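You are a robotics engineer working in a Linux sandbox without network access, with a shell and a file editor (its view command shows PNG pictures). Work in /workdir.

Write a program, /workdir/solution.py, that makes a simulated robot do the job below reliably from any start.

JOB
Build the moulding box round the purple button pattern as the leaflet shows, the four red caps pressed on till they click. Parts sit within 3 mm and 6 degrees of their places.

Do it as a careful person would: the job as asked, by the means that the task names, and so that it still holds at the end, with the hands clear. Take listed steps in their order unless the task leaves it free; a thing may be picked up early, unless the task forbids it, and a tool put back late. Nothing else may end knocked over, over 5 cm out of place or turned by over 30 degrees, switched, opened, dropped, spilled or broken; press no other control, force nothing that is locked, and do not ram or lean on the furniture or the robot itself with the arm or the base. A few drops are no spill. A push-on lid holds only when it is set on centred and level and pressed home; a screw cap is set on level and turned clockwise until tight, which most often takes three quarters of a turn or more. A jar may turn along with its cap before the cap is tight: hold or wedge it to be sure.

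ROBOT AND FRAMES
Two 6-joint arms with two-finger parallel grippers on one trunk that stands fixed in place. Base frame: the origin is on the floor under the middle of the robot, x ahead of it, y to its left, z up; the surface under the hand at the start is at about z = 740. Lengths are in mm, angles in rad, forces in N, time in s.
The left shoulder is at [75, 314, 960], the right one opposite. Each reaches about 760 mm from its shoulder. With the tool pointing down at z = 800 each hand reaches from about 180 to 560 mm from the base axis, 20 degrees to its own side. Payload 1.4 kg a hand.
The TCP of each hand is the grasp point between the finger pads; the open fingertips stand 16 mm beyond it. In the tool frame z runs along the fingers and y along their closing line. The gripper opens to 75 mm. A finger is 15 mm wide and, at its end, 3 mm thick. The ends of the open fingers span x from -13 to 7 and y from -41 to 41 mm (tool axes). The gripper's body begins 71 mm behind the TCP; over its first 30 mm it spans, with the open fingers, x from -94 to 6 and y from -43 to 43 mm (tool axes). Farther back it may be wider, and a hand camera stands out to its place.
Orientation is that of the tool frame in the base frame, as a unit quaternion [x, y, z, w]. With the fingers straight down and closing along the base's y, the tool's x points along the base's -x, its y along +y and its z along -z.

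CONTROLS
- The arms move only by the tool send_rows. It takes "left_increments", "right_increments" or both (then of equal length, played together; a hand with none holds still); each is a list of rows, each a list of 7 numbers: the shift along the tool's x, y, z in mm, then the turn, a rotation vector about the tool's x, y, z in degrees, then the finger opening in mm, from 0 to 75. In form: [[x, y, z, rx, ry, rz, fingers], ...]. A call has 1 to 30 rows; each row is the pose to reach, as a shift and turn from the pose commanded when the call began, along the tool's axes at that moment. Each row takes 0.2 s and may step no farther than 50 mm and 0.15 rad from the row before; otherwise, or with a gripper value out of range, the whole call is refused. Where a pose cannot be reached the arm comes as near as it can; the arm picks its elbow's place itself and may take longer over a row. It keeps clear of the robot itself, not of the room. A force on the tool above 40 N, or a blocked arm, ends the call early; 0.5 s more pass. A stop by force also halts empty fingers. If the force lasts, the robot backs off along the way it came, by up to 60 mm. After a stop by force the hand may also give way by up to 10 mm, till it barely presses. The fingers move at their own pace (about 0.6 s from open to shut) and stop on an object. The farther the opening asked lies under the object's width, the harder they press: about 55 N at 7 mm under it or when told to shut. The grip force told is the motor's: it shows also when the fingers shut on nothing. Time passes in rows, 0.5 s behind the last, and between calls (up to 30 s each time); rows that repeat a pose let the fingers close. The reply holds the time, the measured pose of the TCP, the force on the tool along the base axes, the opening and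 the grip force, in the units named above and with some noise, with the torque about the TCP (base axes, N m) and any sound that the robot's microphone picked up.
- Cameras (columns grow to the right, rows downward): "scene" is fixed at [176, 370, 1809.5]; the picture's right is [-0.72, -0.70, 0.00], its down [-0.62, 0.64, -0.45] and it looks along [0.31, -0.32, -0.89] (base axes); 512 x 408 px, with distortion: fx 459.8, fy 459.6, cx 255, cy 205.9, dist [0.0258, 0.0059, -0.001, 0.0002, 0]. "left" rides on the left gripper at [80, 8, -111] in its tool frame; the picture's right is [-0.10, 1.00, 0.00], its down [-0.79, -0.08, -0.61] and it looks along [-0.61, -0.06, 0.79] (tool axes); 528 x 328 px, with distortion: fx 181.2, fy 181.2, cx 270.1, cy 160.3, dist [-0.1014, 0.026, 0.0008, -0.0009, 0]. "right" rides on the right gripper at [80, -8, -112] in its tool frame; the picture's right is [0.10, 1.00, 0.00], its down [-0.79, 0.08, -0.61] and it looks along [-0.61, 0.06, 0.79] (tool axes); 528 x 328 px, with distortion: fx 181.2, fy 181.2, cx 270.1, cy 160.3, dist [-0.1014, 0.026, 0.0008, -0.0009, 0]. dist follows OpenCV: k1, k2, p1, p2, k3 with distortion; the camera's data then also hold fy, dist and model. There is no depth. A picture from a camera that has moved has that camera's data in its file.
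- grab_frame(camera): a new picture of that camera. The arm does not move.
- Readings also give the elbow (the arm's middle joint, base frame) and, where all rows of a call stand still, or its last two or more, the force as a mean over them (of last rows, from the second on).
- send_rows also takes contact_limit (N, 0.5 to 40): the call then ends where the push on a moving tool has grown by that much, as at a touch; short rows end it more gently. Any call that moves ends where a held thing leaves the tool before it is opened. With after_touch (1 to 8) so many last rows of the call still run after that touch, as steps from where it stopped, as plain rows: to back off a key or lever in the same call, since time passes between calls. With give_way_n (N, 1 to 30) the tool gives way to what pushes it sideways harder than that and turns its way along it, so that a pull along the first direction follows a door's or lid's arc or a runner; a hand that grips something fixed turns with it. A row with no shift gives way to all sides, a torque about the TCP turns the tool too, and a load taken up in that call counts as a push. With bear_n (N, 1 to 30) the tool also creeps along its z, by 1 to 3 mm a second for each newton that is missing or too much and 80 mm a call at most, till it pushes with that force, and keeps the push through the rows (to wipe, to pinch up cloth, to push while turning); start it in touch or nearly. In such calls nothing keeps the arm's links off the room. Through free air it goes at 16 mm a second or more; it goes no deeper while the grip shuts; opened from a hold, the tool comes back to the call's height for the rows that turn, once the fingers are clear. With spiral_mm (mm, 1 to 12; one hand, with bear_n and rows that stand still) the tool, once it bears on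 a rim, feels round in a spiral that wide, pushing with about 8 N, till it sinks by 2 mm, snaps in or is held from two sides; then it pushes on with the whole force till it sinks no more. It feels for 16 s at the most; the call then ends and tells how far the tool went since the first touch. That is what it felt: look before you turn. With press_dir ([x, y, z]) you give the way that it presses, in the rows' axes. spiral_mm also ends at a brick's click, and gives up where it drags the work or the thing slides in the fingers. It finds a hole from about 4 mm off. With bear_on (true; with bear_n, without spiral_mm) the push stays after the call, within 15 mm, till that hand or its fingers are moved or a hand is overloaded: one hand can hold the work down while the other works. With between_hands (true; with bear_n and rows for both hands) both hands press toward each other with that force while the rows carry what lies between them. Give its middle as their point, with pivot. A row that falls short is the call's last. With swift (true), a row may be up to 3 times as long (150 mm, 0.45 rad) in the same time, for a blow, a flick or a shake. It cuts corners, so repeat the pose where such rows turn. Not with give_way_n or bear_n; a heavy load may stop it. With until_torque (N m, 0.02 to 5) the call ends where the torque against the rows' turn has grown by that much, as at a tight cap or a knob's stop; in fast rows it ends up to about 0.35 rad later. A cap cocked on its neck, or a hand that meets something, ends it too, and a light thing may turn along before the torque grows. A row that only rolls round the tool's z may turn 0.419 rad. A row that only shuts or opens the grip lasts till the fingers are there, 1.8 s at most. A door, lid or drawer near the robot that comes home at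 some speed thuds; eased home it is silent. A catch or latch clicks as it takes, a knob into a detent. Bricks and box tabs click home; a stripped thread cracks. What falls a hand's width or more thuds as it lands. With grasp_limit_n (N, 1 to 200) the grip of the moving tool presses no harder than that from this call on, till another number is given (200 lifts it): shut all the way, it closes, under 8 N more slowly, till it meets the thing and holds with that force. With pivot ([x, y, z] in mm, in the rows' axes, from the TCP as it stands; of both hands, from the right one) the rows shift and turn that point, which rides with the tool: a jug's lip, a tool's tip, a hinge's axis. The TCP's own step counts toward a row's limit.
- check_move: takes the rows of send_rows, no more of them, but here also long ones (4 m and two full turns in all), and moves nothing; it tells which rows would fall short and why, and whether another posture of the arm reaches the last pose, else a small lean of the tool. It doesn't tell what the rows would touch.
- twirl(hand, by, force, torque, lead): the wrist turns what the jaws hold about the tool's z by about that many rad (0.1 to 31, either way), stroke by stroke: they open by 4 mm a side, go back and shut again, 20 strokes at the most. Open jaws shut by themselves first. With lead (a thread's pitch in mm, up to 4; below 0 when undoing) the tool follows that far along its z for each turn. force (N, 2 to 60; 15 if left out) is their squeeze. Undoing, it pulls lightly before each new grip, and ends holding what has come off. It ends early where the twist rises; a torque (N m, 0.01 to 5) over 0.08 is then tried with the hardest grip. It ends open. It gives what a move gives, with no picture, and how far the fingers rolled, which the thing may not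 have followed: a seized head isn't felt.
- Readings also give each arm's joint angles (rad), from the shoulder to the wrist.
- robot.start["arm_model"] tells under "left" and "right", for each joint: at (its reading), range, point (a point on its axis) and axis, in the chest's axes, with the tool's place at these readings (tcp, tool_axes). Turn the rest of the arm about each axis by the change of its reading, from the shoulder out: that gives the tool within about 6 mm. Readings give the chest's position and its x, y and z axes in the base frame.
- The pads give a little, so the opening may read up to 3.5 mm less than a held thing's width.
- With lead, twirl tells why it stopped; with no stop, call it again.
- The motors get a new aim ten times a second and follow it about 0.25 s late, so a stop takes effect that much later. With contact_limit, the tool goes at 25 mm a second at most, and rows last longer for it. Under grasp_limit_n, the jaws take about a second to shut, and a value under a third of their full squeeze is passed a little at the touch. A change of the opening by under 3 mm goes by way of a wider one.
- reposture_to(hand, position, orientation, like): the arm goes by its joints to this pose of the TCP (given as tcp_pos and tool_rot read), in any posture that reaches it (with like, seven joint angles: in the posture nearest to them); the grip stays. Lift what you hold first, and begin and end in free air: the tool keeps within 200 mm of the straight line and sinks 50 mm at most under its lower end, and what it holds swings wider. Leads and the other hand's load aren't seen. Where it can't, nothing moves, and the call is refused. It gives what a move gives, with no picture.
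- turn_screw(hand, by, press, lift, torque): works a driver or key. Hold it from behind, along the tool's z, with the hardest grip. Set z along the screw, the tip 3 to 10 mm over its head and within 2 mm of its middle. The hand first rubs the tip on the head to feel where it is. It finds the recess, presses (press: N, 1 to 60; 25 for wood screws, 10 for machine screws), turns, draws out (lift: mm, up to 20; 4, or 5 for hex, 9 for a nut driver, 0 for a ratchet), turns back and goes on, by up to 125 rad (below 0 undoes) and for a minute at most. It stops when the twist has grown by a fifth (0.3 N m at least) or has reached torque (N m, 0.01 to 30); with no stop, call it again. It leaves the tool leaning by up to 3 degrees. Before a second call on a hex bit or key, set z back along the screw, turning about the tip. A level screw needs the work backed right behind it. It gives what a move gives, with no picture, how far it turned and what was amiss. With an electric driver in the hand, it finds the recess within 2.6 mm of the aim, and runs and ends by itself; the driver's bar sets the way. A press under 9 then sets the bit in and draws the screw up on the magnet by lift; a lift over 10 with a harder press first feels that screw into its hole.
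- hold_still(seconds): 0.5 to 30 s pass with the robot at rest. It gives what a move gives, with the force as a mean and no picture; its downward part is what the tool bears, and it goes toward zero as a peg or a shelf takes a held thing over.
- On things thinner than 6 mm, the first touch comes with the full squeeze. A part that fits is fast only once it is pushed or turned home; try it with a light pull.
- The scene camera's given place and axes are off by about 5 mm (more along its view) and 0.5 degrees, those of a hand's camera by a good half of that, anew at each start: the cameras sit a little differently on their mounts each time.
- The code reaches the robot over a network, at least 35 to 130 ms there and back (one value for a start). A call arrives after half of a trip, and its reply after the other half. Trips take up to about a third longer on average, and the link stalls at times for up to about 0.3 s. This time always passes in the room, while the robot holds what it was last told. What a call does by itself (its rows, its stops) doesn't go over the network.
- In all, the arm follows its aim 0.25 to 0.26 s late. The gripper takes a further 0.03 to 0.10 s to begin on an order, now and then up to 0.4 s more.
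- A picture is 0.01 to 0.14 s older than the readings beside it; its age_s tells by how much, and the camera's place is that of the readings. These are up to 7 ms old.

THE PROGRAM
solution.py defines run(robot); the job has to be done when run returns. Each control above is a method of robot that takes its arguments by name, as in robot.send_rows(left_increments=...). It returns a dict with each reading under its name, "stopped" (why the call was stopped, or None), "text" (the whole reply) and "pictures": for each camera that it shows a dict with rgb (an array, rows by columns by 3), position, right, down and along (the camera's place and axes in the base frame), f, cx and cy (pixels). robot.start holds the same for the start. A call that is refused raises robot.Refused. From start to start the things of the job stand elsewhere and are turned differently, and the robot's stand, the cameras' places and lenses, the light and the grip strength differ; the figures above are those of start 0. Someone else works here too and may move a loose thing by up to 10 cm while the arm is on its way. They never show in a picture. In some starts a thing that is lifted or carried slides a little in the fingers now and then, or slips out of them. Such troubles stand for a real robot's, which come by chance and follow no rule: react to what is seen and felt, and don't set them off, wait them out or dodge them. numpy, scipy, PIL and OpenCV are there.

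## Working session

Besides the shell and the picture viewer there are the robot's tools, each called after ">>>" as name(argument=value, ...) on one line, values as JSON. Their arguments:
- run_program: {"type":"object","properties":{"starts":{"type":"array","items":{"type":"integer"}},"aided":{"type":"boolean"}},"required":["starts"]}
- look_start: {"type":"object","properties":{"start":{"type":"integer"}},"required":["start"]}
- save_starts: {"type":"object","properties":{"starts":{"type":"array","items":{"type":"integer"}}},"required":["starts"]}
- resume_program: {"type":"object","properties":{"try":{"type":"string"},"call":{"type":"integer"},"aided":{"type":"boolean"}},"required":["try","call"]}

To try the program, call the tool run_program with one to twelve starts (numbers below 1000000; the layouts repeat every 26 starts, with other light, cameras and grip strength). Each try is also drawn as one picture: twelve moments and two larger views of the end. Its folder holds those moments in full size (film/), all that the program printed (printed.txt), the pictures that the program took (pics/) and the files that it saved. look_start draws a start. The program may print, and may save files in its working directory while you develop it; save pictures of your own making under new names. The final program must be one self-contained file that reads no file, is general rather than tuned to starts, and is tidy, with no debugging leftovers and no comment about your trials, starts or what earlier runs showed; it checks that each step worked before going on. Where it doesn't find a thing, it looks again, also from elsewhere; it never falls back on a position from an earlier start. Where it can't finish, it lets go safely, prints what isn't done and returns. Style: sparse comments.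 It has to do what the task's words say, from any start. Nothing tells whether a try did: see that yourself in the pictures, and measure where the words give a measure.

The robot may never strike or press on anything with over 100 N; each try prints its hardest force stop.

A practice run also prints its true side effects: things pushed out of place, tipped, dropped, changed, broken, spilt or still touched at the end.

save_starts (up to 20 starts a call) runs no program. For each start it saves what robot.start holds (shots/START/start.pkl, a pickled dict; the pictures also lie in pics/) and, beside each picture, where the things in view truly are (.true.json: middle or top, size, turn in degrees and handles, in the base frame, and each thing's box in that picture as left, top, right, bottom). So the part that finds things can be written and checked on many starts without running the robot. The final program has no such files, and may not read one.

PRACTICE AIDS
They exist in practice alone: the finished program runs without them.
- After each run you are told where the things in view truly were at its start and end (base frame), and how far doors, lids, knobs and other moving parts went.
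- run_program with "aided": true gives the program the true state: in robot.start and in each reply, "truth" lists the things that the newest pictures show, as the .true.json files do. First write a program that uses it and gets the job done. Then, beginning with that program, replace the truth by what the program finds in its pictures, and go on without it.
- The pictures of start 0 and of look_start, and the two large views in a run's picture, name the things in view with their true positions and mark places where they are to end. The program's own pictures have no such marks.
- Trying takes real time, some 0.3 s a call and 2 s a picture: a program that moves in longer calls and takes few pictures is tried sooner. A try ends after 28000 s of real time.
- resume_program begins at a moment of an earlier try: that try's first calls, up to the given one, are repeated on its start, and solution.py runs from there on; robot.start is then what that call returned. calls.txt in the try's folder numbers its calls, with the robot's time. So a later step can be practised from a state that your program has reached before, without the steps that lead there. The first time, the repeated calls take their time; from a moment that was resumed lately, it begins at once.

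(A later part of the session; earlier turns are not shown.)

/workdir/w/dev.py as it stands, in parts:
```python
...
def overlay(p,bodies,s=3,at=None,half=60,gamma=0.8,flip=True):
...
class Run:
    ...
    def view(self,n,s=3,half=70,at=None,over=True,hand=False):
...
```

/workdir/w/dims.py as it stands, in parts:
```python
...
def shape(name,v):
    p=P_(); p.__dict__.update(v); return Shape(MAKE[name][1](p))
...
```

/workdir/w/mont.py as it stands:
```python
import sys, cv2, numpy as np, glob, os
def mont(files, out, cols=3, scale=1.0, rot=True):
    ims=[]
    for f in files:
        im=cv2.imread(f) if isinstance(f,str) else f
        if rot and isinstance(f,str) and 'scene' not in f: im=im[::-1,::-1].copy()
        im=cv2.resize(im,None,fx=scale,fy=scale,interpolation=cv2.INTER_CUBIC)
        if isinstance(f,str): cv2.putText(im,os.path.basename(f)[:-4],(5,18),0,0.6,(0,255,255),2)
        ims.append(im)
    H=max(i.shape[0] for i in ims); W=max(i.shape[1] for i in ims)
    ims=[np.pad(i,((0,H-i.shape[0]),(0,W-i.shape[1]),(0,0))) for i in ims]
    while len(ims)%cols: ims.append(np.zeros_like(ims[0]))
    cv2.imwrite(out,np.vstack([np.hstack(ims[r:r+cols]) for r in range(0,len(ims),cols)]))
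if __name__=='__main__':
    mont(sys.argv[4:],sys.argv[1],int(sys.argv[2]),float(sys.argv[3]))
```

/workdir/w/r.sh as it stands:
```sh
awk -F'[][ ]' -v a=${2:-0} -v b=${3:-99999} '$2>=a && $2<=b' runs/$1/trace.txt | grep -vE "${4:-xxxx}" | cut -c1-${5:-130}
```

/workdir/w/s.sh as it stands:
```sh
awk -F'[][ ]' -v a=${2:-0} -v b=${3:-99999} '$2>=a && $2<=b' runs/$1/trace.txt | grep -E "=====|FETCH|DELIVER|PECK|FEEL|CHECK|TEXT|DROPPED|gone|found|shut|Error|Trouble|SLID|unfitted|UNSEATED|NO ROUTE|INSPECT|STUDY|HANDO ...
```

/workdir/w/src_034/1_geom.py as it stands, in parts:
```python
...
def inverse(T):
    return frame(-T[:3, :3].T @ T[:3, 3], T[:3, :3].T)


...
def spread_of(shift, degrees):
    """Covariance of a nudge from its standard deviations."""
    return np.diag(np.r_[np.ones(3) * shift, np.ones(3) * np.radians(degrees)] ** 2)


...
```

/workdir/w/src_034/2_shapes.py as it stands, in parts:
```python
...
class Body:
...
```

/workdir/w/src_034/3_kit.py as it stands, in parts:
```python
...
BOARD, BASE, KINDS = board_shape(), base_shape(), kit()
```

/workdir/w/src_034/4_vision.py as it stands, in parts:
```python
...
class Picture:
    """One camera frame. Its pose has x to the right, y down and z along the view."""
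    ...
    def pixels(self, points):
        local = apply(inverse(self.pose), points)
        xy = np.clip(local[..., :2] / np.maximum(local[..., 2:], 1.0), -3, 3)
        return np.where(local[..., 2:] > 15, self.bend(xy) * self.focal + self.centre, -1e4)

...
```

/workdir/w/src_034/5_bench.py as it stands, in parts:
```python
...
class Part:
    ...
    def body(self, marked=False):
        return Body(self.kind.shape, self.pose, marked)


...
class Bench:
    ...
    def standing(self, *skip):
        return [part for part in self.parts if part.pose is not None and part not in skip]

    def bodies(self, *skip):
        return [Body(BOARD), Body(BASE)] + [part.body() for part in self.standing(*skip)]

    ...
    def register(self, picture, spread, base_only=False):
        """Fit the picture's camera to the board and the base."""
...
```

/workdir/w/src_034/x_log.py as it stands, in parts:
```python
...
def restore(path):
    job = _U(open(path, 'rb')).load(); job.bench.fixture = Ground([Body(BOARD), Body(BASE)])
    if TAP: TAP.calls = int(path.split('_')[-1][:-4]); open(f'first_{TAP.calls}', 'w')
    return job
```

```bash
cd /workdir; sh w/s.sh 034_start166 480 680; cat w/v3.py
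```

```text
[482 668s] DELIVER True [ 0.   0.  56.1] tilt 0.00 lean 48.75 depth 6.80
[507 697s] PECK 0 0 0 read [1.72 1.14 3.31]
[510 700s] FEEL [ 2.21  1.62  5.15  1.22 -0.24 -0.15] read [2.66 0.9  4.7 ]
[524 715s] PECK 0 0.80 0 read [2.36 0.86 4.18]
[527 718s] FEEL [ 2.04  0.11 -0.91 -0.21 -0.37 -0.06] read [ 2.93 -0.6  -0.46]
[530 721s] SLID [-2.14 -0.11  2.44 -0.13  1.61  0.99]
[543 734s] PECK 0 -0.80 0 read [0.33 2.   4.68]
[546 738s] FEEL [ 5.92  2.97  7.14  1.21 -1.76 -1.01] read [6.13 3.21 7.86]
[568 760s] PECK 0 0 0.90 read [-0.34  0.07 -0.46]
[571 763s] FEEL [-0.48 -0.21  1.18 -0.38 -1.53  0.91] read [-0.17  0.35  2.86]
[577 770s] PECK 0 0 -0.90 read [0.22 1.16 3.96]
[580 774s] FEEL [ 3.44  3.53  6.1   0.82  0.01 -1.39] read [3.31 3.35 5.34]
[593 787s] PECK 1.70 0 0 read [-0.45  2.02  6.09]
[596 790s] FEEL [-0.51  1.76  5.93 -0.11 -0.15  0.13] read [0.22 1.56 7.18]
[616 812s] PECK -1.70 0 0 read [ 1.73 -0.45 -1.7 ]
[619 815s] FEEL [ 3.88  0.17  1.1  -0.94 -1.42 -0.3 ] read [4.09 0.24 2.14]
[620 817s] DELIVER False [ -95. -265.    0.] tilt 0.00 lean 50.13 depth 0
[632 838s] FETCH bridge left 0.00 [ -94.16 -254.58   12.35] lean 24.15 opening 48 rise 28.67
[647 867s] shut 0.71 29.30 30
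[650 869s] DELIVER True [ 0.  -0.  56.1] tilt 0.00 lean 24.47 depth 6.80
[660 883s] PECK 0 0 0 read [-1.24  0.1  -6.69]
[662 884s] FEEL [-0.61  0.13 -6.17  0.46  0.73  0.04] read [-0.89 -0.16 -6.49]
[666 888s] CHECK bridge 0.89 0.93 319 [ 0.44 -0.56  0.19] [-0.42  0.12 -0.56 -0.06 -0.13  0.13] [1.93 1.81 1.8 ]
[666 888s] ===== pin
[666 888s] FETCH pin left 0.00 [-152.77 -175.38   51.82] lean 5.98 opening 44 rise 26.48
[674 900s] shut 0.53 23.90 26
[677 902s] DELIVER True [ 0.  -0.  31.3] tilt 0.00 lean 6.05 depth 45.00
"""v3.py scale half cols run:call[:p|o|b] ..."""
exec(open('/workdir/w/dev.py').read())
s,half,cols=map(int,sys.argv[1:4]); ims=[]; R={}
for a in sys.argv[4:]:
    name,n,*m=a.split(':'); m=m[0] if m else 'b'
    if name not in R: R={name:Run(name)}
    for o in ([False] if 'p' in m else [True] if 'o' in m else [False,True]): ims.append(R[name].view(int(n),s,half,None,o,'h' in m))
mont(ims,'/workdir/w/a.png',cols)
```

```bash
cd /workdir; cat w/dev.py; sh w/r.sh 034_start158 0 39 "kick|settle" 170 | head -60
```

```text
import pickle, sys, time, glob, json, os
sys.path.insert(0,'/workdir/w')
for f in sorted(glob.glob('/workdir/src/[1-9x]*_*.py'), key=lambda f: f.replace('x_log', '8x')):
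    if '/ex' not in f: exec(compile(open(f).read(),f,'exec'))
np.set_printoptions(precision=2,suppress=True,linewidth=200)
def shots(run):
    L=pickle.load(open(f'/workdir/runs/{run}/log.pkl','rb')); out=[]
    K={h:Kinematics(L[0]['arm_model'][h],L[0]['chest position']) for h in SIDES}
    mount={h:inverse(K[h].pose(K[h].joints_of(L[0],h)))@Picture(L[0]['pictures'][h]).read for h in SIDES}
    for r in L:
        if 'time_s' in r: last=r
        for c,d in r['pictures'].items():
            p=Picture(d); p.cam=c; p.reply=last; p.tag=r['tag']; p.truth=r.get('truth'); p.data=d
            if c!='scene': p.width=last[c+'_width']; p.mount=mount[c]; p.kin=K[c]; p.q=K[c].joints_of(last,c); p.qc=r.get('qc',{}).get(c)
            out.append(p)
    return out
def overlay(p,bodies,s=3,at=None,half=60,gamma=0.8,flip=True):
    E=Edges(p,bodies,2); off,ok=E.find(p,2)
    im=cv2.resize((255*(np.clip(p.raw,0,255)/255)**gamma).astype(np.uint8)[:,:,::-1],None,fx=s,fy=s,interpolation=cv2.INTER_CUBIC)
    for i,(u,t) in enumerate(zip(E.uv,E.tangent)):
        c=(0,255,0) if ok[i] and abs(off[i])<0.7 else (0,0,255)
        a,b=((u+0.5+k*0.5*t)*s-0.5 for k in (-1,1))
        cv2.line(im,tuple(int(v*16) for v in a),tuple(int(v*16) for v in b),c,1,cv2.LINE_AA,4)
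    if at is not None: im=cv2.getRectSubPix(im,(2*half*s,2*half*s),tuple(float(round(v)) for v in p.pixels(np.array(at,float))*s))
    return im[::-1,::-1].copy() if flip and p.size[0]>520 else im
from mont import mont
LAY=pickle.load(open('/workdir/w/layouts.pkl','rb'))
def origin_of(th): return np.array(min([t['centre'] for t in th if 'notched' in t['name']]))-[30,245,24]
def kind_of(name):
    n=name.split()
    return KINDS.get(n[-1]) or (KINDS[n[0]+' wall'] if n[-1]=='wall' else None)
def true_parts(i):
    th=LAY[i%26]; b=origin_of(th); out=[]
    for t in th:
        k=kind_of(t['name'])
        if k is None: continue
        c=np.array(t['centre'])-b; R=turn(Z,t['yaw']+(90 if k.name=='bridge' else 0)); h=k.shape.corners[:,2].max()/2
        if t['tilt']>50: R=turn(Z,40*i)@turn(X,90)
        elif t['tilt']>10: R=turn(X if abs(c[1])>360 else -Y,t['tilt'])
        p=Part(k,frame(c,R)@frame((0,0,-h))); p.tilt=t['tilt']; out.append(p)
    return b,out
class Run:
    def __init__(self,name):
        self.log,self.kept=pickle.load(open(f'/workdir/runs/{name}/log.pkl','rb')); self.name=name
        self.first=0
        for f in glob.glob(f'/workdir/runs/{name}/first_*'): self.first=int(f.split('_')[-1])
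    def pic(self,n):
        k=self.kept.get(n); r=self.log[n-self.first][2]; d=list(r['pictures'].values())[0]
        if k is None: return Picture(d)
        p=Picture(d,k['balance'] if k['balance'] is not None else (1,1,1)); p.pose=k['pose']; p.k=k; p.truth=r.get('truth')
        if k['side']:
            p.tool=k.get('true_tool',k['tool']); p.robot=[Body(hand_shape(round(2*k['opening'])),p.tool)]
            p.held=k['held'] and Body(KINDS[k['held'][0]].shape,p.tool@k['held'][1],True)
        else: p.held=None
        p.parts=[Body(KINDS[n].shape,T,True) for n,T,s in k['parts'] if T is not None]
        p.names=[n for n,T,s in k['parts'] if T is not None]
        return p
    def view(self,n,s=3,half=70,at=None,over=True,hand=False):
        p=self.pic(n)
        if n not in self.kept: return cv2.resize(np.uint8(p.raw)[:,:,::-1],None,fx=s,fy=s)
        B=[Body(BOARD,marked=True),Body(BASE,marked=True)]+p.parts+[Body(b.shape,b.pose,hand) for b in p.robot]+([p.held] if p.held else [])
        if at is None and half: at=apply(p.tool,[0,0,22])
        if over: im=overlay(p,B,s,at,half)
        else:
            im=cv2.resize((255*(np.clip(p.raw,0,255)/255)**0.8).astype(np.uint8)[:,:,::-1],None,fx=s,fy=s,interpolation=cv2.INTER_CUBIC)
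            if at is not None: im=cv2.getRectSubPix(im,(2*half*s,2*half*s),tuple(float(round(v)) for v in p.pixels(np.array(at,float))*s))
            im=im[::-1,::-1].copy() if p.size[0]>520 else im
        cv2.putText(im,str(n),(4,16),0,0.6,(0,255,255),2); return im
[10 19s] look left q 0.96 600 [-0.29  5.11 -7.17  0.13  1.34  0.71] sd [0.5  0.66 0.43 0.13 0.12 0.07]
[13 23s] look left q 0.90 1365 [-1.83  0.7   5.96  0.28 -0.9  -0.09] sd [0.26 0.17 0.21 0.03 0.05 0.02]
[16 27s] look left q 0.97 565 [ 0.55 -0.23  0.97 -0.07  0.13  0.04] sd [0.35 0.48 0.44 0.05 0.08 0.05]
[19 31s] look left q 0.95 899 [-0.39  0.52  0.87  0.05 -0.28  0.12] sd [0.41 0.33 0.37 0.04 0.07 0.04]
[25 43s] look right q 0.96 873 [ -2.19   2.77 -14.56   3.29   0.73  -1.24] sd [0.44 0.41 0.5  0.05 0.09 0.04]
[28 48s] look right q 0.92 872 [ 0.09  4.92 -3.74  0.26  0.99 -0.04] sd [0.3  0.27 0.25 0.05 0.06 0.04]
[31 52s] look right q 0.90 443 [-1.06  1.06 -1.24  0.12 -0.17  0.08] sd [0.44 0.52 0.52 0.06 0.09 0.06]
[34 56s] look right q 0.91 721 [ 0.07 -0.2   0.    0.14  0.02  0.01] sd [0.45 0.39 0.5  0.05 0.08 0.04]
[37 60s] found pattern [-181.05  -92.23    8.01] 0.00
[37 60s] found cone [-159.86 -195.72   10.01] 0.00
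[37 60s] found cap [-134.65 -273.45    7.01] 0.00
[37 60s] found cap [ -28.56 -246.09    7.01] 0.00
[37 60s] found bridge [  57.32 -321.15    9.87] 2.20
[37 60s] found cone [-177.18  128.54   10.01] 0.00
[37 60s] found cap [-184.5  -360.8     7.01] 0.00
[37 60s]   identify pattern 3 0.73 [0.95 0.83 0.82] [-180.91  -92.85    8.04] 0.05
[37 60s]   identify pattern 3 0.62 [0.92 0.78 0.83] [-180.95  -92.88    8.04] 179.95
[37 60s]   identify cone 3 0.90 [1. 1. 1.] [-159.77 -195.83    9.95] 0.00
[37 60s]   identify cone 3 0.24 [0.43 0.94 0.26] [-162.58 -196.3     9.88] 179.97
[37 60s]   identify cone 3 0.42 [0.42 0.5  0.89] [-159.59 -198.4     7.51] 90.87
[37 60s]   identify cone 3 0.35 [0.5  0.57 0.94] [-159.7  -193.64    8.07] 89.49
[37 60s]   identify cap 3 0.91 [1. 1. 1.] [-134.85 -272.73    6.94] 0.03
[37 60s]   identify cap 3 0.72 [1. 1. 1.] [-134.93 -272.51    6.66] 179.88
[37 60s]   identify cap 3 0.91 [1. 1. 1.] [ -29.03 -245.91    6.95] 0.02
[37 60s]   identify cap 3 0.70 [1.   1.   0.98] [ -29.37 -245.82    6.76] 179.88
[37 60s]   identify bridge 3 0.86 [0.97 0.91 0.97] [  59.39 -318.58    9.65] 2.97
[37 60s]   identify bridge 3 0.54 [0.9  0.82 0.81] [  60.43 -318.67    8.55] 179.80
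[37 60s]   identify bridge 3 -0.13 [0.44 0.33 0.35] [  55.55 -319.12   15.01] 90.00
[37 60s]   identify bridge 3 -0.14 [0.45 0.38 0.2 ] [  55.3  -320.36   15.01] 90.00
[37 60s]   identify cone 3 0.94 [1. 1. 1.] [-176.94  128.09   10.  ] 0.02
[37 60s]   identify cone 3 0.29 [0.91 0.21 0.72] [-178.96  130.26    9.86] 179.99
[37 60s]   identify cone 3 0.28 [0.41 0.97 0.4 ] [-177.42  126.09    7.88] 88.38
[37 60s]   identify cone 3 0.28 [0.53 0.93 0.36] [-176.34  130.67    7.44] 90.89
[37 60s]   identify cap 3 0.80 [1.   0.98] [-184.42 -360.34    7.  ] 0.03
[37 60s]   identify cap 3 0.69 [1. 1.] [-184.36 -360.15    6.84] 179.99
[37 60s]   identify short wall 3 0.64 [0.9  0.97 0.59] [-90.11 244.94  23.92] 0.29
[37 60s]   identify short wall 3 0.89 [0.98 1.   1.  ] [-30.1  245.09  23.89] 0.04
[37 60s]   identify notched wall 3 0.85 [0.96 0.97 0.98] [ 29.92 245.16  23.27] 0.75
[37 60s]   identify notched wall 3 0.72 [0.99 0.81 0.97] [ 89.67 245.08  22.86] 0.23
[37 60s] ===== pattern
[38 60s] found cap [-197.12 -383.98    5.39] 90.00
[38 60s] found pin [-103.93 -295.42   11.82] 82.86
[38 60s] FETCH pattern right 0.00 [-180.91  -92.85    8.04] lean 0.05 opening 72 rise 22.35
```

```bash
cd /workdir; cat src/4_vision.py
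```

```text
# ---------------------------------------------------------------- pictures

CHROMA_TESTS = {
    "red": lambda warm, tint: (tint > 0.5) & (warm > 1.1),
    "green": lambda warm, tint: (tint < -0.45) & (warm < 0.75),
    "yellow": lambda warm, tint: (warm - 3 * tint > 1.6) & (warm > 0.75) & (tint < 0.05),
    "blue": lambda warm, tint: (warm < -0.12) & (tint < 0.25) & (tint > -0.4),
    "purple": lambda warm, tint: (tint > 0.3) & (warm < 0.5),
    "grey": lambda warm, tint: (np.abs(warm - 0.06) < 0.25) & (np.abs(tint) < 0.2),
    "board": lambda warm, tint: (np.abs(warm - 0.7) < 0.3) & (np.abs(tint) < 0.2),
}
WIDE, NARROW = (12, 10, 8, 6, 5), (5, 4, 3, 2.5, 2)
RNG = np.random.default_rng(0)


def features(rgb):
    """Log brightness and two chroma channels."""
    rgb = np.asarray(rgb, np.float32)
    r, g, b = rgb[..., 0], rgb[..., 1], rgb[..., 2]
    total = r + g + b + 36
    return np.stack([np.log(total), 6 * (r - g) / total, 6 * (b - (r + g) / 2) / total], -1)


def sample(image, uv):
    grid = np.asarray(uv, np.float32).reshape(len(uv), -1, 2)
    values = cv2.remap(image, grid, None, cv2.INTER_LINEAR, borderMode=cv2.BORDER_REPLICATE)
    return values.reshape(uv.shape[:-1] + image.shape[2:])


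class Picture:
    """One camera frame. Its pose has x to the right, y down and z along the view."""

    def __init__(self, data, balance=(1, 1, 1)):
        self.raw = np.asarray(data["rgb"], np.float32)
        self.rebalance(balance)
        self.size = np.array(self.raw.shape[1::-1])
        self.focal = np.array([data["f"], data.get("fy", data["f"])], float)
        self.centre = np.array([data["cx"], data["cy"]], float)
        self.dist = np.array(data.get("dist", np.zeros(5)), float)
        axes = Rotation.from_matrix(np.array([data["right"], data["down"], data["along"]]).T).as_matrix()
        self.read = frame(data["position"], axes)
        self.pose, self.robot, self.fitted = self.read.copy(), [], False

    def rebalance(self, balance):
        self.rgb = self.raw * np.float32(balance)
        self.features = features(self.rgb)
        chroma = cv2.GaussianBlur(self.features, (0, 0), 0.6)[..., 1:]
        self.warm, self.tint = chroma @ np.float32([0.53, -0.85]), chroma @ np.float32([0.85, 0.53])

    def coloured(self, colour):
        """1 where the picture has that colour, else 0."""
        return np.float32(CHROMA_TESTS[colour](self.warm, self.tint))

    def grid(self, step):
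        u, v = (np.arange(0, n, step) + (step - 1) / 2 for n in self.size)
        return np.stack(np.meshgrid(u, v), -1)

    def stuff(self, bodies, step=4):
        """What the model shows at each pixel; -1 for nothing."""
        uv = self.grid(step)
        _, body, stuff, _ = cast(self.pose[:3, 3], self.rays(uv.reshape(-1, 2)), bodies)
        coarse = np.where(body < 0, -1, stuff).reshape(uv.shape[:2])
        return coarse.repeat(step, 0).repeat(step, 1)[:self.size[1], :self.size[0]]

    def bend(self, xy):
        k1, k2, p1, p2, k3 = self.dist
        x, y = xy[..., 0], xy[..., 1]
        r2 = x * x + y * y
        radial = 1 + r2 * (k1 + r2 * (k2 + r2 * k3))
        return np.stack([x * radial + 2 * p1 * x * y + p2 * (r2 + 2 * x * x),
                         y * radial + 2 * p2 * x * y + p1 * (r2 + 2 * y * y)], -1)

    def pixels(self, points):
        local = apply(inverse(self.pose), points)
        xy = np.clip(local[..., :2] / np.maximum(local[..., 2:], 1.0), -3, 3)
        return np.where(local[..., 2:] > 15, self.bend(xy) * self.focal + self.centre, -1e4)

    def slopes(self, points):
        """Change of each point's pixel with its position."""
        return np.stack([self.pixels(points + 0.05 * a) - self.pixels(points - 0.05 * a) for a in np.eye(3)], -1) * 10

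    def rays(self, uv):
        goal = np.clip((np.asarray(uv, float) - self.centre) / self.focal, -1.8, 1.8)
        xy = goal.copy()
        for _ in range(9):
            xy += (goal - self.bend(xy)) * 0.9
        return unit(np.concatenate([xy, np.ones_like(xy[..., :1])], -1)) @ self.pose[:3, :3].T

    def inside(self, uv, margin=3):
        return ((uv > margin) & (uv < self.size - 1 - margin)).all(-1)

    def on_level(self, uv, z):
        rays, eye = self.rays(uv), self.pose[:3, 3]
        return eye + rays * ((z - eye[2]) / np.minimum(rays[..., 2], -1e-3))[..., None]


def cast(eye, rays, bodies):
    """Distance, body, stuff and normal of each ray's first hit; body -1 where there is none."""
    n = len(rays)
    depth, body, stuff, normal = np.full(n, np.inf), np.full(n, -1), np.zeros(n, int), np.tile(Z, (n, 1))
    for i, b in enumerate(bodies):
        R = b.pose[:3, :3]
        d, which, facing = b.shape.cast((eye - b.pose[:3, 3]) @ R, rays @ R)
        hit = d < depth
        depth[hit], body[hit], stuff[hit], normal[hit] = d[hit], i, b.shape.stuffs[which[hit]], facing[hit] @ R.T
    return depth, body, stuff, normal


class Edges:
    """Points on the model's visible edges, with the colour step that the picture should show there."""

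    def __init__(self, picture, bodies, spacing=3.0):
        eye = picture.pose[:3, 3]
        ends, body, solid, pitch = [], [], [], []
        for i, b in enumerate(bodies):
            if b.marked:
                lines, owner = b.shape.outline(apply(inverse(b.pose), eye))
                ends.append(apply(b.pose, lines))
                body.append(np.full(len(lines), i))
                solid.append(owner)
                pitch.append(np.clip(b.shape.radii[owner] / 50, 0.6, 2.5) * spacing)
        ends, body, solid, pitch = (np.concatenate(a) for a in (ends, body, solid, pitch))
        line, share = self.spread(picture, ends, pitch)
        points = ends[line, 0] + (ends[line, 1] - ends[line, 0]) * share[:, None]
        uv = picture.pixels(points)
        keep = picture.inside(uv) & (np.linalg.norm(points - eye, axis=1) > 50)
        keep[keep] = cast(eye, unit(points[keep] - eye), bodies)[0] > np.linalg.norm(points[keep] - eye, axis=1) - 0.6
        line, self.points, self.uv = line[keep], points[keep], uv[keep]
        self.body, self.solid = body[line], solid[line]
        self.slopes = picture.slopes(self.points)
        self.tangent = unit(np.einsum("nij,nj->ni", self.slopes, ends[line, 1] - ends[line, 0]))
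        self.normal = self.tangent[:, ::-1] * [1, -1]
        self.describe(picture, bodies)

    @staticmethod
    def spread(picture, ends, pitch):
        """Shares along the lines that lie about evenly spaced in the picture."""
        cuts = np.ceil(np.linalg.norm(ends[:, 1] - ends[:, 0], axis=1) / 25).astype(int)
        line = np.repeat(np.arange(len(ends)), cuts)
        start = (np.arange(len(line)) - np.repeat(np.cumsum(cuts) - cuts, cuts)) / cuts[line]
        a, b = (picture.pixels(ends[line, 0] + (ends[line, 1] - ends[line, 0]) * s[:, None])
                for s in (start, start + 1 / cuts[line]))
        shown = picture.inside(a, -60) & picture.inside(b, -60)
        length = np.where(shown, np.linalg.norm(b - a, axis=1) / pitch[line], 0)
        total = np.cumsum(length)
        marks = np.arange(0.5, total[-1], 1.0) if len(total) else np.zeros(0)
        piece = np.searchsorted(total, marks)
        return line[piece], start[piece] + (1 - (total[piece] - marks) / length[piece]) / cuts[line[piece]]

    def describe(self, picture, bodies):
        probes = self.uv[:, None] + self.normal[:, None] * np.array([-0.5, 0.5, -1.8, 1.8])[:, None]
        rays = picture.rays(probes.reshape(-1, 2))
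        _, body, stuff, normal = cast(picture.pose[:3, 3], rays, bodies)
        red, purple, plate = (stuff == STUFF.index(name) for name in ("red", "purple", "plate"))
        glare, mirroring, on_plate = np.reshape([red & (normal[:, 2] > 0.5) & (rays[:, 2] > -0.27),
                                                 purple & (np.abs(normal[:, 2]) < 0.3) & ((normal * rays).sum(1) > -0.45),
                                                 plate], (3, -1, 4))
        glossy = glare.any(1) | mirroring[:, 2:].any(1) & on_plate.any(1)
        shade = np.where(stuff == STUFF.index("paper"), 1, 0.58 + 0.42 * np.clip(normal[:, 2], -0.4, 1))
        look = features(PALETTE[stuff] * shade[:, None]).reshape(-1, 4, 3)
        body, stuff = body.reshape(-1, 4), stuff.reshape(-1, 4)
        self.step = look[:, 1] - look[:, 0]
        self.contrast = np.linalg.norm(self.step, axis=1)
        plain = np.linalg.norm(look[:, 2:] - look[:, :2], axis=2).max(1) < 0.5 * self.contrast
        on_hand = (stuff[:, :2] == STUFF.index("finger")).all(1)
        certain = (body[:, :2] >= 0).all(1) | (np.linalg.norm(self.step[:, 1:], axis=1) > 0.8)
        self.select(plain & (self.contrast > 0.25) & certain & ~on_hand & ~glossy)

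    def select(self, keep):
        for name, value in list(vars(self).items()):
            setattr(self, name, value[keep])

    def motion(self, about):
        """Change of each pixel as the point is nudged about a centre: n x 2 x 6."""
        arm = self.points - about
        return np.concatenate([self.slopes, np.cross(arm[:, None], self.slopes)], -1)

    def across(self, picture, offsets):
        """The picture's colours along each normal."""
        line = self.uv[:, None] + self.normal[:, None] * offsets[:, None]
        return sum(sample(picture.rgb, line + t * self.tangent[:, None]) for t in (-0.7, 0, 0.7)) / 3

    def supported(self, picture):
        """Which points lie on some edge of the picture; glossy faces take on any colour."""
        look = features(self.across(picture, np.arange(-2.5, 2.6, 0.5)))
        rise = np.linalg.norm(look[:, 4:] - look[:, :-4], axis=2)
        return rise[:, 1:-1].max(1) > np.maximum(rise[:, [0, -1]].max(1), 0.12)

    def find(self, picture, reach):
        """Offsets along the normals to the picture's edges, and whether there is one."""
        s = np.arange(-reach - 2.5, reach + 2.6, 0.5)
        rgb = self.across(picture, s)
        look = features(rgb)
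        rise = (look[:, 4:] - look[:, :-4]) @ (self.step / self.contrast[:, None] ** 2)[:, :, None]
        rise = rise[:, 3:-3, 0]
        score = np.minimum(rise, 0.6 + 0.1 * rise) * np.exp(-0.5 * (s[5:-5] / (1.2 * reach)) ** 2)
        rows, k = np.arange(len(rgb)), score.argmax(1)
        found = rise[rows, k] > 0.22
        window = rgb[rows[:, None], k[:, None] + np.arange(11)]
        change = window[:, 8:10].mean(1) - window[:, 1:3].mean(1)
        change -= 0.5 * change.mean(1, keepdims=True)
        slope = np.einsum("nkc,nc->nk", window[:, 2:] - window[:, :-2], unit(change))
        slope = np.maximum(slope - 0.35 * slope[:, 2:7].max(1, keepdims=True), 0) + 1e-9
        bloom = 0.35 * np.clip(look[rows, k + 9, 0] - look[rows, k + 1, 0], -1.6, 1.6)
        return s[k + 5] + slope @ np.arange(-2, 2.1, 0.5) / slope.sum(1) + bloom, found


def search(picture, edges, about, spread, blurs, hidden, tries=400):
    """The nudge of the edges, within the given covariance, that lays them best on the picture."""
    some = RNG.permutation(len(edges.uv))[:320]
    arm, normal = (edges.points[some] - about).astype(np.float32), edges.normal[some].astype(np.float32)
    step = (edges.step[some] / edges.contrast[some, None] ** 2).astype(np.float32)
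    root, view = np.linalg.cholesky(spread + 1e-12 * np.eye(6)), picture.pose[:3, :3]
    draws = RNG.normal(size=(3 * tries, 6))
    draws[0] = 0
    for blur in blurs:
        image = cv2.GaussianBlur(picture.features, (0, 0), blur * 0.7)
        image[hidden] = np.nan
        nudges = draws @ root.T
        R = (view.T @ Rotation.from_rotvec(nudges[:, 3:]).as_matrix()).astype(np.float32)
        t = ((about + nudges[:, :3] - picture.pose[:3, 3]) @ view).astype(np.float32)
        local = arm @ R.transpose(0, 2, 1) + t[:, None]
        uv = picture.bend(local[..., :2] / np.maximum(local[..., 2:], 10)) * np.float32(picture.focal)
        uv += np.float32(picture.centre)
        rise = ((sample(image, uv + normal * blur) - sample(image, uv - normal * blur)) * step).sum(-1)
        rise = np.where(picture.inside(uv, 1) & np.isfinite(rise), np.clip(rise, -0.2, 0.7), 0.12)
        score = rise.mean(1) - 0.002 * (draws ** 2).sum(1)
        elite = draws[np.argsort(-score)[:tries // 20]]
        jitter = np.cov(elite.T) * 0.5 + 0.002 * np.eye(6)
        parents = elite[(RNG.random(tries) ** 2 * len(elite)).astype(int)]
        draws = np.vstack([elite[:5], parents + RNG.multivariate_normal(np.zeros(6), jitter, tries)])
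    return root @ elite[0]


def robust_step(design, offsets, found, information, pull, scale, noise=0.8):
    """Robust least squares with a prior that pulls the step toward pull."""
    step = np.zeros(design.shape[1])
    for width in (2 * scale, 1.4 * scale, scale, scale):
        weight = found / (1 + ((offsets - design @ step) / width) ** 2) ** 2 / noise ** 2
        total = design.T @ (design * weight[:, None]) + information
        step = np.linalg.solve(total, design.T @ (weight * offsets) + information @ pull)
    return step, total, offsets - design @ step


class Fit:
    """The motion that lays bodies' edges on pictures. Each view is (picture, moving bodies, still bodies)."""

    def __init__(self, views, about, spread, reaches=(3, 2), searches=()):
        self.views, self.about, self.nudge, self.spread = views, about, np.zeros(6), spread
        self.quality, self.closeness, self.count, self.agreeing = 0.0, 0.0, 0, [np.zeros(0, bool)] * len(views)
        for k, blurs in enumerate(searches):
            picture = views[-1][0]
            edges = self.edges(*views[-1], 4)
            if len(edges.uv) >= 12:
                hidden = cv2.dilate(np.uint8(picture.stuff(picture.robot) >= 0), np.ones((7, 7))) > 0
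                self.advance(search(picture, edges, about + self.nudge[:3], spread / 8 ** k, blurs, hidden))
        for reach in reaches:
            rows = [self.rows(view, reach) for view in views]
            design, offsets, found = (np.concatenate(column) for column in zip(*rows))
            if len(offsets) < 8:
                return
            step, total, rest = robust_step(design, offsets, found, np.linalg.inv(spread), -self.nudge, 0.4 * reach)
            self.advance(step)
            agreeing = found & (np.abs(rest) < 1)
            self.spread, self.count, self.quality = np.linalg.inv(total), len(offsets), float(agreeing.mean())
            self.closeness = float(np.mean(found * np.exp(-(rest / 0.7) ** 2)))
            self.agreeing = np.split(agreeing, np.cumsum([len(row[1]) for row in rows])[:-1])

    @property
    def motion(self):
        return pivoted(self.about, self.nudge)

    @property
    def shares(self):
        """For each view, the share of its points that agree with the fit."""
        return [float(points.mean()) if len(points) >= 12 else 0.0 for points in self.agreeing]

    def outline(self):
        """The edge points in the last view, and which of them lie on some edge of its picture."""
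        edges = self.edges(*self.views[-1], 2)
        return edges.uv, edges.supported(self.views[-1][0]) if len(edges.uv) >= 12 else np.zeros(len(edges.uv), bool)

    @property
    def support(self):
        return float(self.outline[1].sum() / max(len(self.outline[1]), 1))

    def refutes(self, other):
        """Whether the picture clearly bears out this fit and not the other, where their outlines differ."""
        (uv, supported), (other_uv, other_supported) = self.outline, other.outline
        far = np.linalg.norm(uv[:, None] - other_uv, axis=2) > 2.2
        mine, others = supported[far.all(1)], other_supported[far.all(0)]
        note('  refutes', len(mine), mine.mean() if len(mine) else 0., len(others), others.mean() if len(others) else 0.)  #dbg
        return min(len(mine), len(others)) >= 10 and mine.mean() > max(others.mean() + 0.35, 0.6)

    def advance(self, step):
        self.nudge = np.r_[self.nudge[:3] + step[:3], rotvec(rotation(step[3:]) @ rotation(self.nudge[3:]))]

    def edges(self, picture, moving, still, spacing):
        return Edges(picture, [body.moved(self.motion) for body in moving] + still, spacing)

    def rows(self, view, reach):
        edges = self.edges(*view, 3 if len(view[1]) > 1 else 2)
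        if not len(edges.uv):
            return np.zeros((0, 6)), np.zeros(0), np.zeros(0, bool)
        design = np.einsum("ni,nij->nj", edges.normal, edges.motion(self.about + self.nudge[:3]))
        return design, *edges.find(view[0], reach)


def relief_evidence(picture, pose):
    """How much better each edge of the pattern's relief shows at this pose than turned end for end."""
    ends = np.array([(a, b) for ring in RELIEF for a, b in zip(ring, ring[1:] + ring[:1]) if math.dist(a, b) > 10], float)
    lines = ends[:, :1] + (ends[:, 1:] - ends[:, :1]) * np.linspace(0.15, 0.85, 9)[:, None]
    offsets, normals = np.linspace(-2.5, 2.5, 9), unit(ends[:, 1] - ends[:, 0])[:, ::-1] * [1, -1]
    flat = lines[:, :, None] + normals[:, None, None] * offsets[:, None]
    contrasts, shown, eye = [], True, picture.pose[:3, 3]
    for sign in (1, -1):
        points = apply(pose, np.concatenate([sign * flat, 17 + 0 * flat[..., :1]], -1))
        middles = points[:, :, 4].reshape(-1, 3)
        clear = np.isinf(cast(eye, unit(middles - eye), picture.robot)[0]) & picture.inside(picture.pixels(middles))
        shown &= clear.reshape(len(ends), -1).mean(1) > 0.7
        light = np.median(sample(picture.features, picture.pixels(points))[..., 0], axis=1)
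        contrasts.append(np.sqrt(np.ptp(light - np.outer(light @ offsets, offsets) / (2 * offsets @ offsets), axis=1)))
    return (contrasts[0] - contrasts[1])[shown]


class Patch:
    """The piece of a picture round a place, as evidence for or against a part's silhouette there."""

    CELLS = 72

    def __init__(self, picture, kind, place, others):
        self.picture, self.kind = picture, kind
        eye, middle = picture.pose[:3, 3], picture.pixels(place)
        half = min(np.linalg.norm(picture.slopes(place), 2) * (1.3 * kind.radius + 14), 260)
        self.corner, self.step = middle - half, 2 * half / self.CELLS
        uv = self.corner + self.step * np.stack(np.meshgrid(*[np.arange(self.CELLS)] * 2), -1)
        rays = picture.rays(uv.reshape(-1, 2))
        depth, body, stuff, _ = cast(eye, rays, others + picture.robot)
        height = eye[2] + rays[:, 2] * np.minimum(depth, 1e4)
        hidden = (depth < norm(place - eye)) & (height > max(place[2] - kind.middle[2] + 2, 2))
        stuff = np.where(body < 0, -1, stuff).reshape(uv.shape[:2])
        vote = 2 * sample(picture.coloured(kind.colour), uv) - 1
        alike = made_of(stuff, kind.colour, "paper")
        if kind.colour == "grey":
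            alike |= (stuff < 0) | made_of(stuff, "post", "steel", "plate", "finger", "table")
        doubtful = cv2.dilate(np.uint8(alike), np.ones((3, 3))) > 0
        vote[doubtful] = np.minimum(vote[doubtful], 0)
        for name, darker in (("table", 0.08), ("plate", 0.15), ("paper", 0.2)) if kind.colour == "grey" else ():
            light = sample(picture.features, uv)[made_of(stuff, name), 0]
            if len(light):
                vote[made_of(stuff, name)] += np.clip((np.median(light) - light - darker) * 4, -0.3, 0.3)
        vote[(hidden.reshape(vote.shape) & (vote < 0)) | ~picture.inside(uv, 0)] = 0
        self.vote = np.float32(vote)

    def silhouettes(self, poses):
        outlines = [np.int32(16 * np.clip((self.picture.pixels(placed(poses, s.corners)) - self.corner) / self.step,
                                          -500, 500)) for s in self.kind.shape.solids if s.marked]
        for hulls in zip(*outlines):
            canvas = np.zeros(self.vote.shape, np.uint8)
            for hull in hulls:
                cv2.fillConvexPoly(canvas, cv2.convexHull(hull), 1, cv2.LINE_8, 4)
            yield canvas

    def scores(self, poses):
        return np.array([np.vdot(self.vote, canvas) for canvas in self.silhouettes(poses)])

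    def tally(self, pose):
        """Shares of the silhouette that speak for the part and against it."""
        votes = self.vote[next(self.silhouettes(pose[None])) > 0]
        return np.array([np.maximum(votes, 0).sum(), np.maximum(-votes, 0).sum()]) / max(len(votes), 1)
```

```bash
cd /workdir; export OMP_NUM_THREADS=1; ls runs/034_start158 | head -30; cat > w/s1.py <<'EOF'
exec(open('/workdir/w/dev.py').read())
name=sys.argv[1]; R=Run(name); f=sorted(glob.glob(f'/workdir/runs/{name}/state_0_*.pkl'))[0]; job=restore(f); n=int(f.split('_')[-1][:-4])
p=Picture(R.log[n][2]['pictures']['scene'],job.scene_balance); p.pose=job.scene_pose
B=[Body(BOARD,marked=True),Body(BASE,marked=True)]+[q.body(True) for q in job.bench.standing()]
ims=[overlay(p,B,2), R.view(n-3,2,0)]
h=max(i.shape[0] for i in ims); w=max(i.shape[1] for i in ims)
cv2.imwrite('/workdir/w/a.png',np.vstack([cv2.copyMakeBorder(i,0,0,0,w-i.shape[1],0) for i in ims]))
EOF
python3 w/s1.py 034_start158
```

```text
calls.txt
film
film.png
log.pkl
pics
printed.txt
solution.py
state_0_37.pkl
state_10_482.pkl
state_11_519.pkl
state_12_554.pkl
state_1_112.pkl
state_2_144.pkl
state_3_183.pkl
state_4_247.pkl
state_5_289.pkl
state_6_330.pkl
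state_7_364.pkl
state_8_405.pkl
state_9_445.pkl
trace.txt
```

View /workdir/w/a.png

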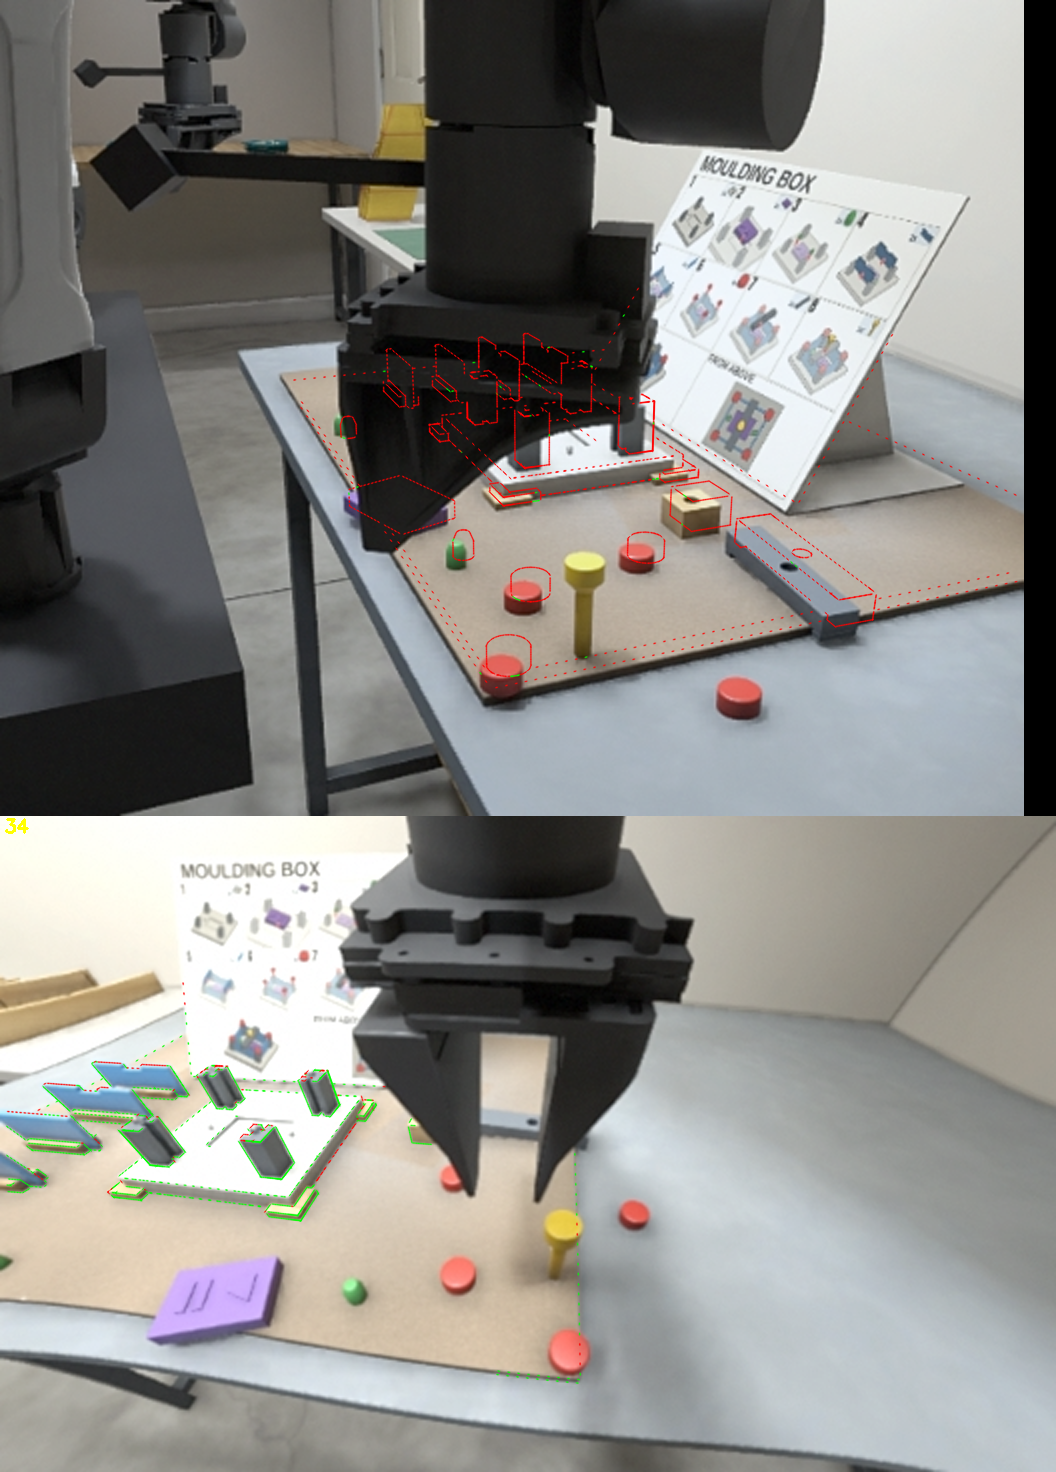

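```bash
cd /workdir; export OMP_NUM_THREADS=1; cat > w/s2.py <<'EOF'
exec(open('/workdir/w/dev.py').read())
for d in sorted(glob.glob('/workdir/runs/0[23][0-9]_*')):
    name=d.split('/')[-1]; fs=sorted(glob.glob(f'{d}/state_0_*.pkl'))
    if not fs or name<'027': continue
    try: job=restore(fs[0])
    except Exception as e: print(name,e); continue
    R=Run(name); n=int(fs[0].split('_')[-1][:-4])
    if n>60: continue
    p=Picture(R.log[n][2]['pictures']['scene'],job.scene_balance); p.pose=job.scene_pose
    p.robot=[b for a in job.arms for b in a.bodies(True)]
    f0=job.bench.register(p,spread_of(8,2))
    p.pose=job.arms[1].calibration.stand@p.read
    f=job.bench.register(p,spread_of(8,1.5))
    pts=np.array([(0,0,0),(-150,-300,0),(-150,300,0),(100,-300,0.)]); p.pose=inverse(f.motion)@p.pose; a=p.pixels(pts); p.pose=job.scene_pose; b=p.pixels(pts); p.pose=inverse(f0.motion)@p.pose; c=p.pixels(pts)
    print(name,n,p.read[:3,3].round(),f'{f0.quality:.2f} {f0.count} | {f.quality:.2f} {f.count}',np.abs(a-b).max().round(1),np.abs(a-c).max().round(1),flush=True)
EOF
python3 w/s2.py
```

```text
028_start78 37 [ 162. -724. 1386.] 0.65 112 | 0.89 66 12.6 2.2
028_start88 36 [ -51. -374. 1640.] 0.89 804 | 0.90 793 0.0 0.0
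028_start96 35 [ 208.  524. 1755.] 0.88 794 | 0.90 792 0.0 0.0
029_start105 35 [ 117.  705. 1429.] 0.88 123 | 0.92 87 1.4 1.8
029_start112 35 [  25. -399. 1664.] 0.90 802 | 0.90 803 0.0 0.0
029_start115 35 [-109. -846. 1183.] 0.94 721 | 0.93 710 0.1 0.0
029_start118 35 [ 205. -380. 1794.] 0.94 693 | 0.93 699 0.1 0.1
029_start119 35 [ -36.  143. 1800.] 0.96 939 | 0.96 940 0.0 0.0
029_start121 35 [  94.  956. 1699.] 0.87 629 | 0.86 668 0.1 0.0
029_start122 35 [  50. -999. 1828.] 0.86 518 | 0.86 534 0.0 0.0
029_start124 35 [-314. -700. 1777.] 0.29 217 | 0.91 269 0.2 32.4
029_start125 35 [ 227.  599. 1642.] 0.88 811 | 0.87 822 0.0 0.0
029_start129 35 [ 227.  598. 1670.] 0.89 874 | 0.89 882 0.0 0.0
030_start0 35 [ 176.  370. 1810.] 0.84 756 | 0.84 767 0.1 0.0
030_start11 35 [ -57. -719. 1369.] 0.95 349 | 0.97 348 0.3 0.1
030_start12 35 [ 226.  653. 1620.] 0.92 1014 | 0.92 1003 0.0 0.0
030_start15 35 [-119.  943. 1598.] 0.96 141 | 0.98 126 0.3 0.1
030_start20 35 [ 157.  310. 1816.] 0.89 818 | 0.88 809 0.1 0.1
030_start3 35 [ 188. -148. 1817.] 0.94 782 | 0.94 796 0.2 0.0
030_start4 35 [  31. -961. 1694.] 0.88 477 | 0.87 404 0.1 0.2
030_start8 35 [ 233. -104. 1842.] 0.89 573 | 0.87 575 0.1 0.0
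032_start0 35 [ 176.  370. 1810.] 0.84 754 | 0.84 775 0.1 0.0
032_start11 35 [ -57. -719. 1369.] 0.93 347 | 0.95 350 0.3 0.1
032_start12 35 [ 226.  653. 1620.] 0.91 1019 | 0.92 1008 0.1 0.0
032_start15 35 [-119.  943. 1598.] 0.96 137 | 0.96 124 0.3 0.1
032_start20 35 [ 157.  310. 1816.] 0.89 804 | 0.89 811 0.1 0.1
032_start3 35 [ 188. -148. 1817.] 0.94 782 | 0.95 794 0.2 0.0
032_start4 35 [  31. -961. 1694.] 0.88 472 | 0.87 412 0.1 0.1
032_start8 35 [ 233. -104. 1842.] 0.89 581 | 0.88 571 0.1 0.0
033_start0 35 [ 176.  370. 1810.] 0.84 772 | 0.85 770 0.0 0.0
033_start1 35 [ 289. -232. 1839.] 0.91 627 | 0.90 627 0.1 0.2
033_start11 35 [ -57. -719. 1369.] 0.93 353 | 0.95 345 0.3 0.1
033_start12 35 [ 226.  653. 1620.] 0.92 1007 | 0.92 1018 0.1 0.0
033_start20 35 [ 157.  310. 1816.] 0.89 796 | 0.89 807 0.1 0.1
033_start3 35 [ 188. -148. 1817.] 0.93 796 | 0.95 831 0.1 0.1
033_start4 35 [  31. -961. 1694.] 0.88 482 | 0.87 415 0.1 0.2
033_start8 35 [ 233. -104. 1842.] 0.88 576 | 0.88 573 0.2 0.0
034_start156 35 [ 195. -108. 1788.] 0.94 715 | 0.95 714 0.2 0.0
034_start157 35 [ 234.  604. 1694.] 0.93 895 | 0.92 903 0.1 0.1
034_start158 37 [ 117. -888. 1138.] 0.68 686 | 0.90 493 7.8 0.1
034_start159 35 [  77.  467. 1676.] 0.91 915 | 0.91 915 0.0 0.0
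034_start160 35 [ 141. -155. 1822.] 0.89 605 | 0.89 602 0.1 0.1
034_start162 36 [ -79. -860. 2268.] 0.87 443 | 0.88 443 0.1 0.1
034_start164 35 [ 249. -279. 1799.] 0.84 860 | 0.84 859 0.0 0.0
034_start166 38 [  10.  649. 1524.] 0.96 151 | 0.92 165 9.8 0.1
034_start167 37 [ 101. -755. 1422.] 0.75 36 | 0.78 41 23.4 8.7
034_start174 35 [ 196. -995. 1189.] 0.89 677 | 0.89 686 0.1 0.0
```

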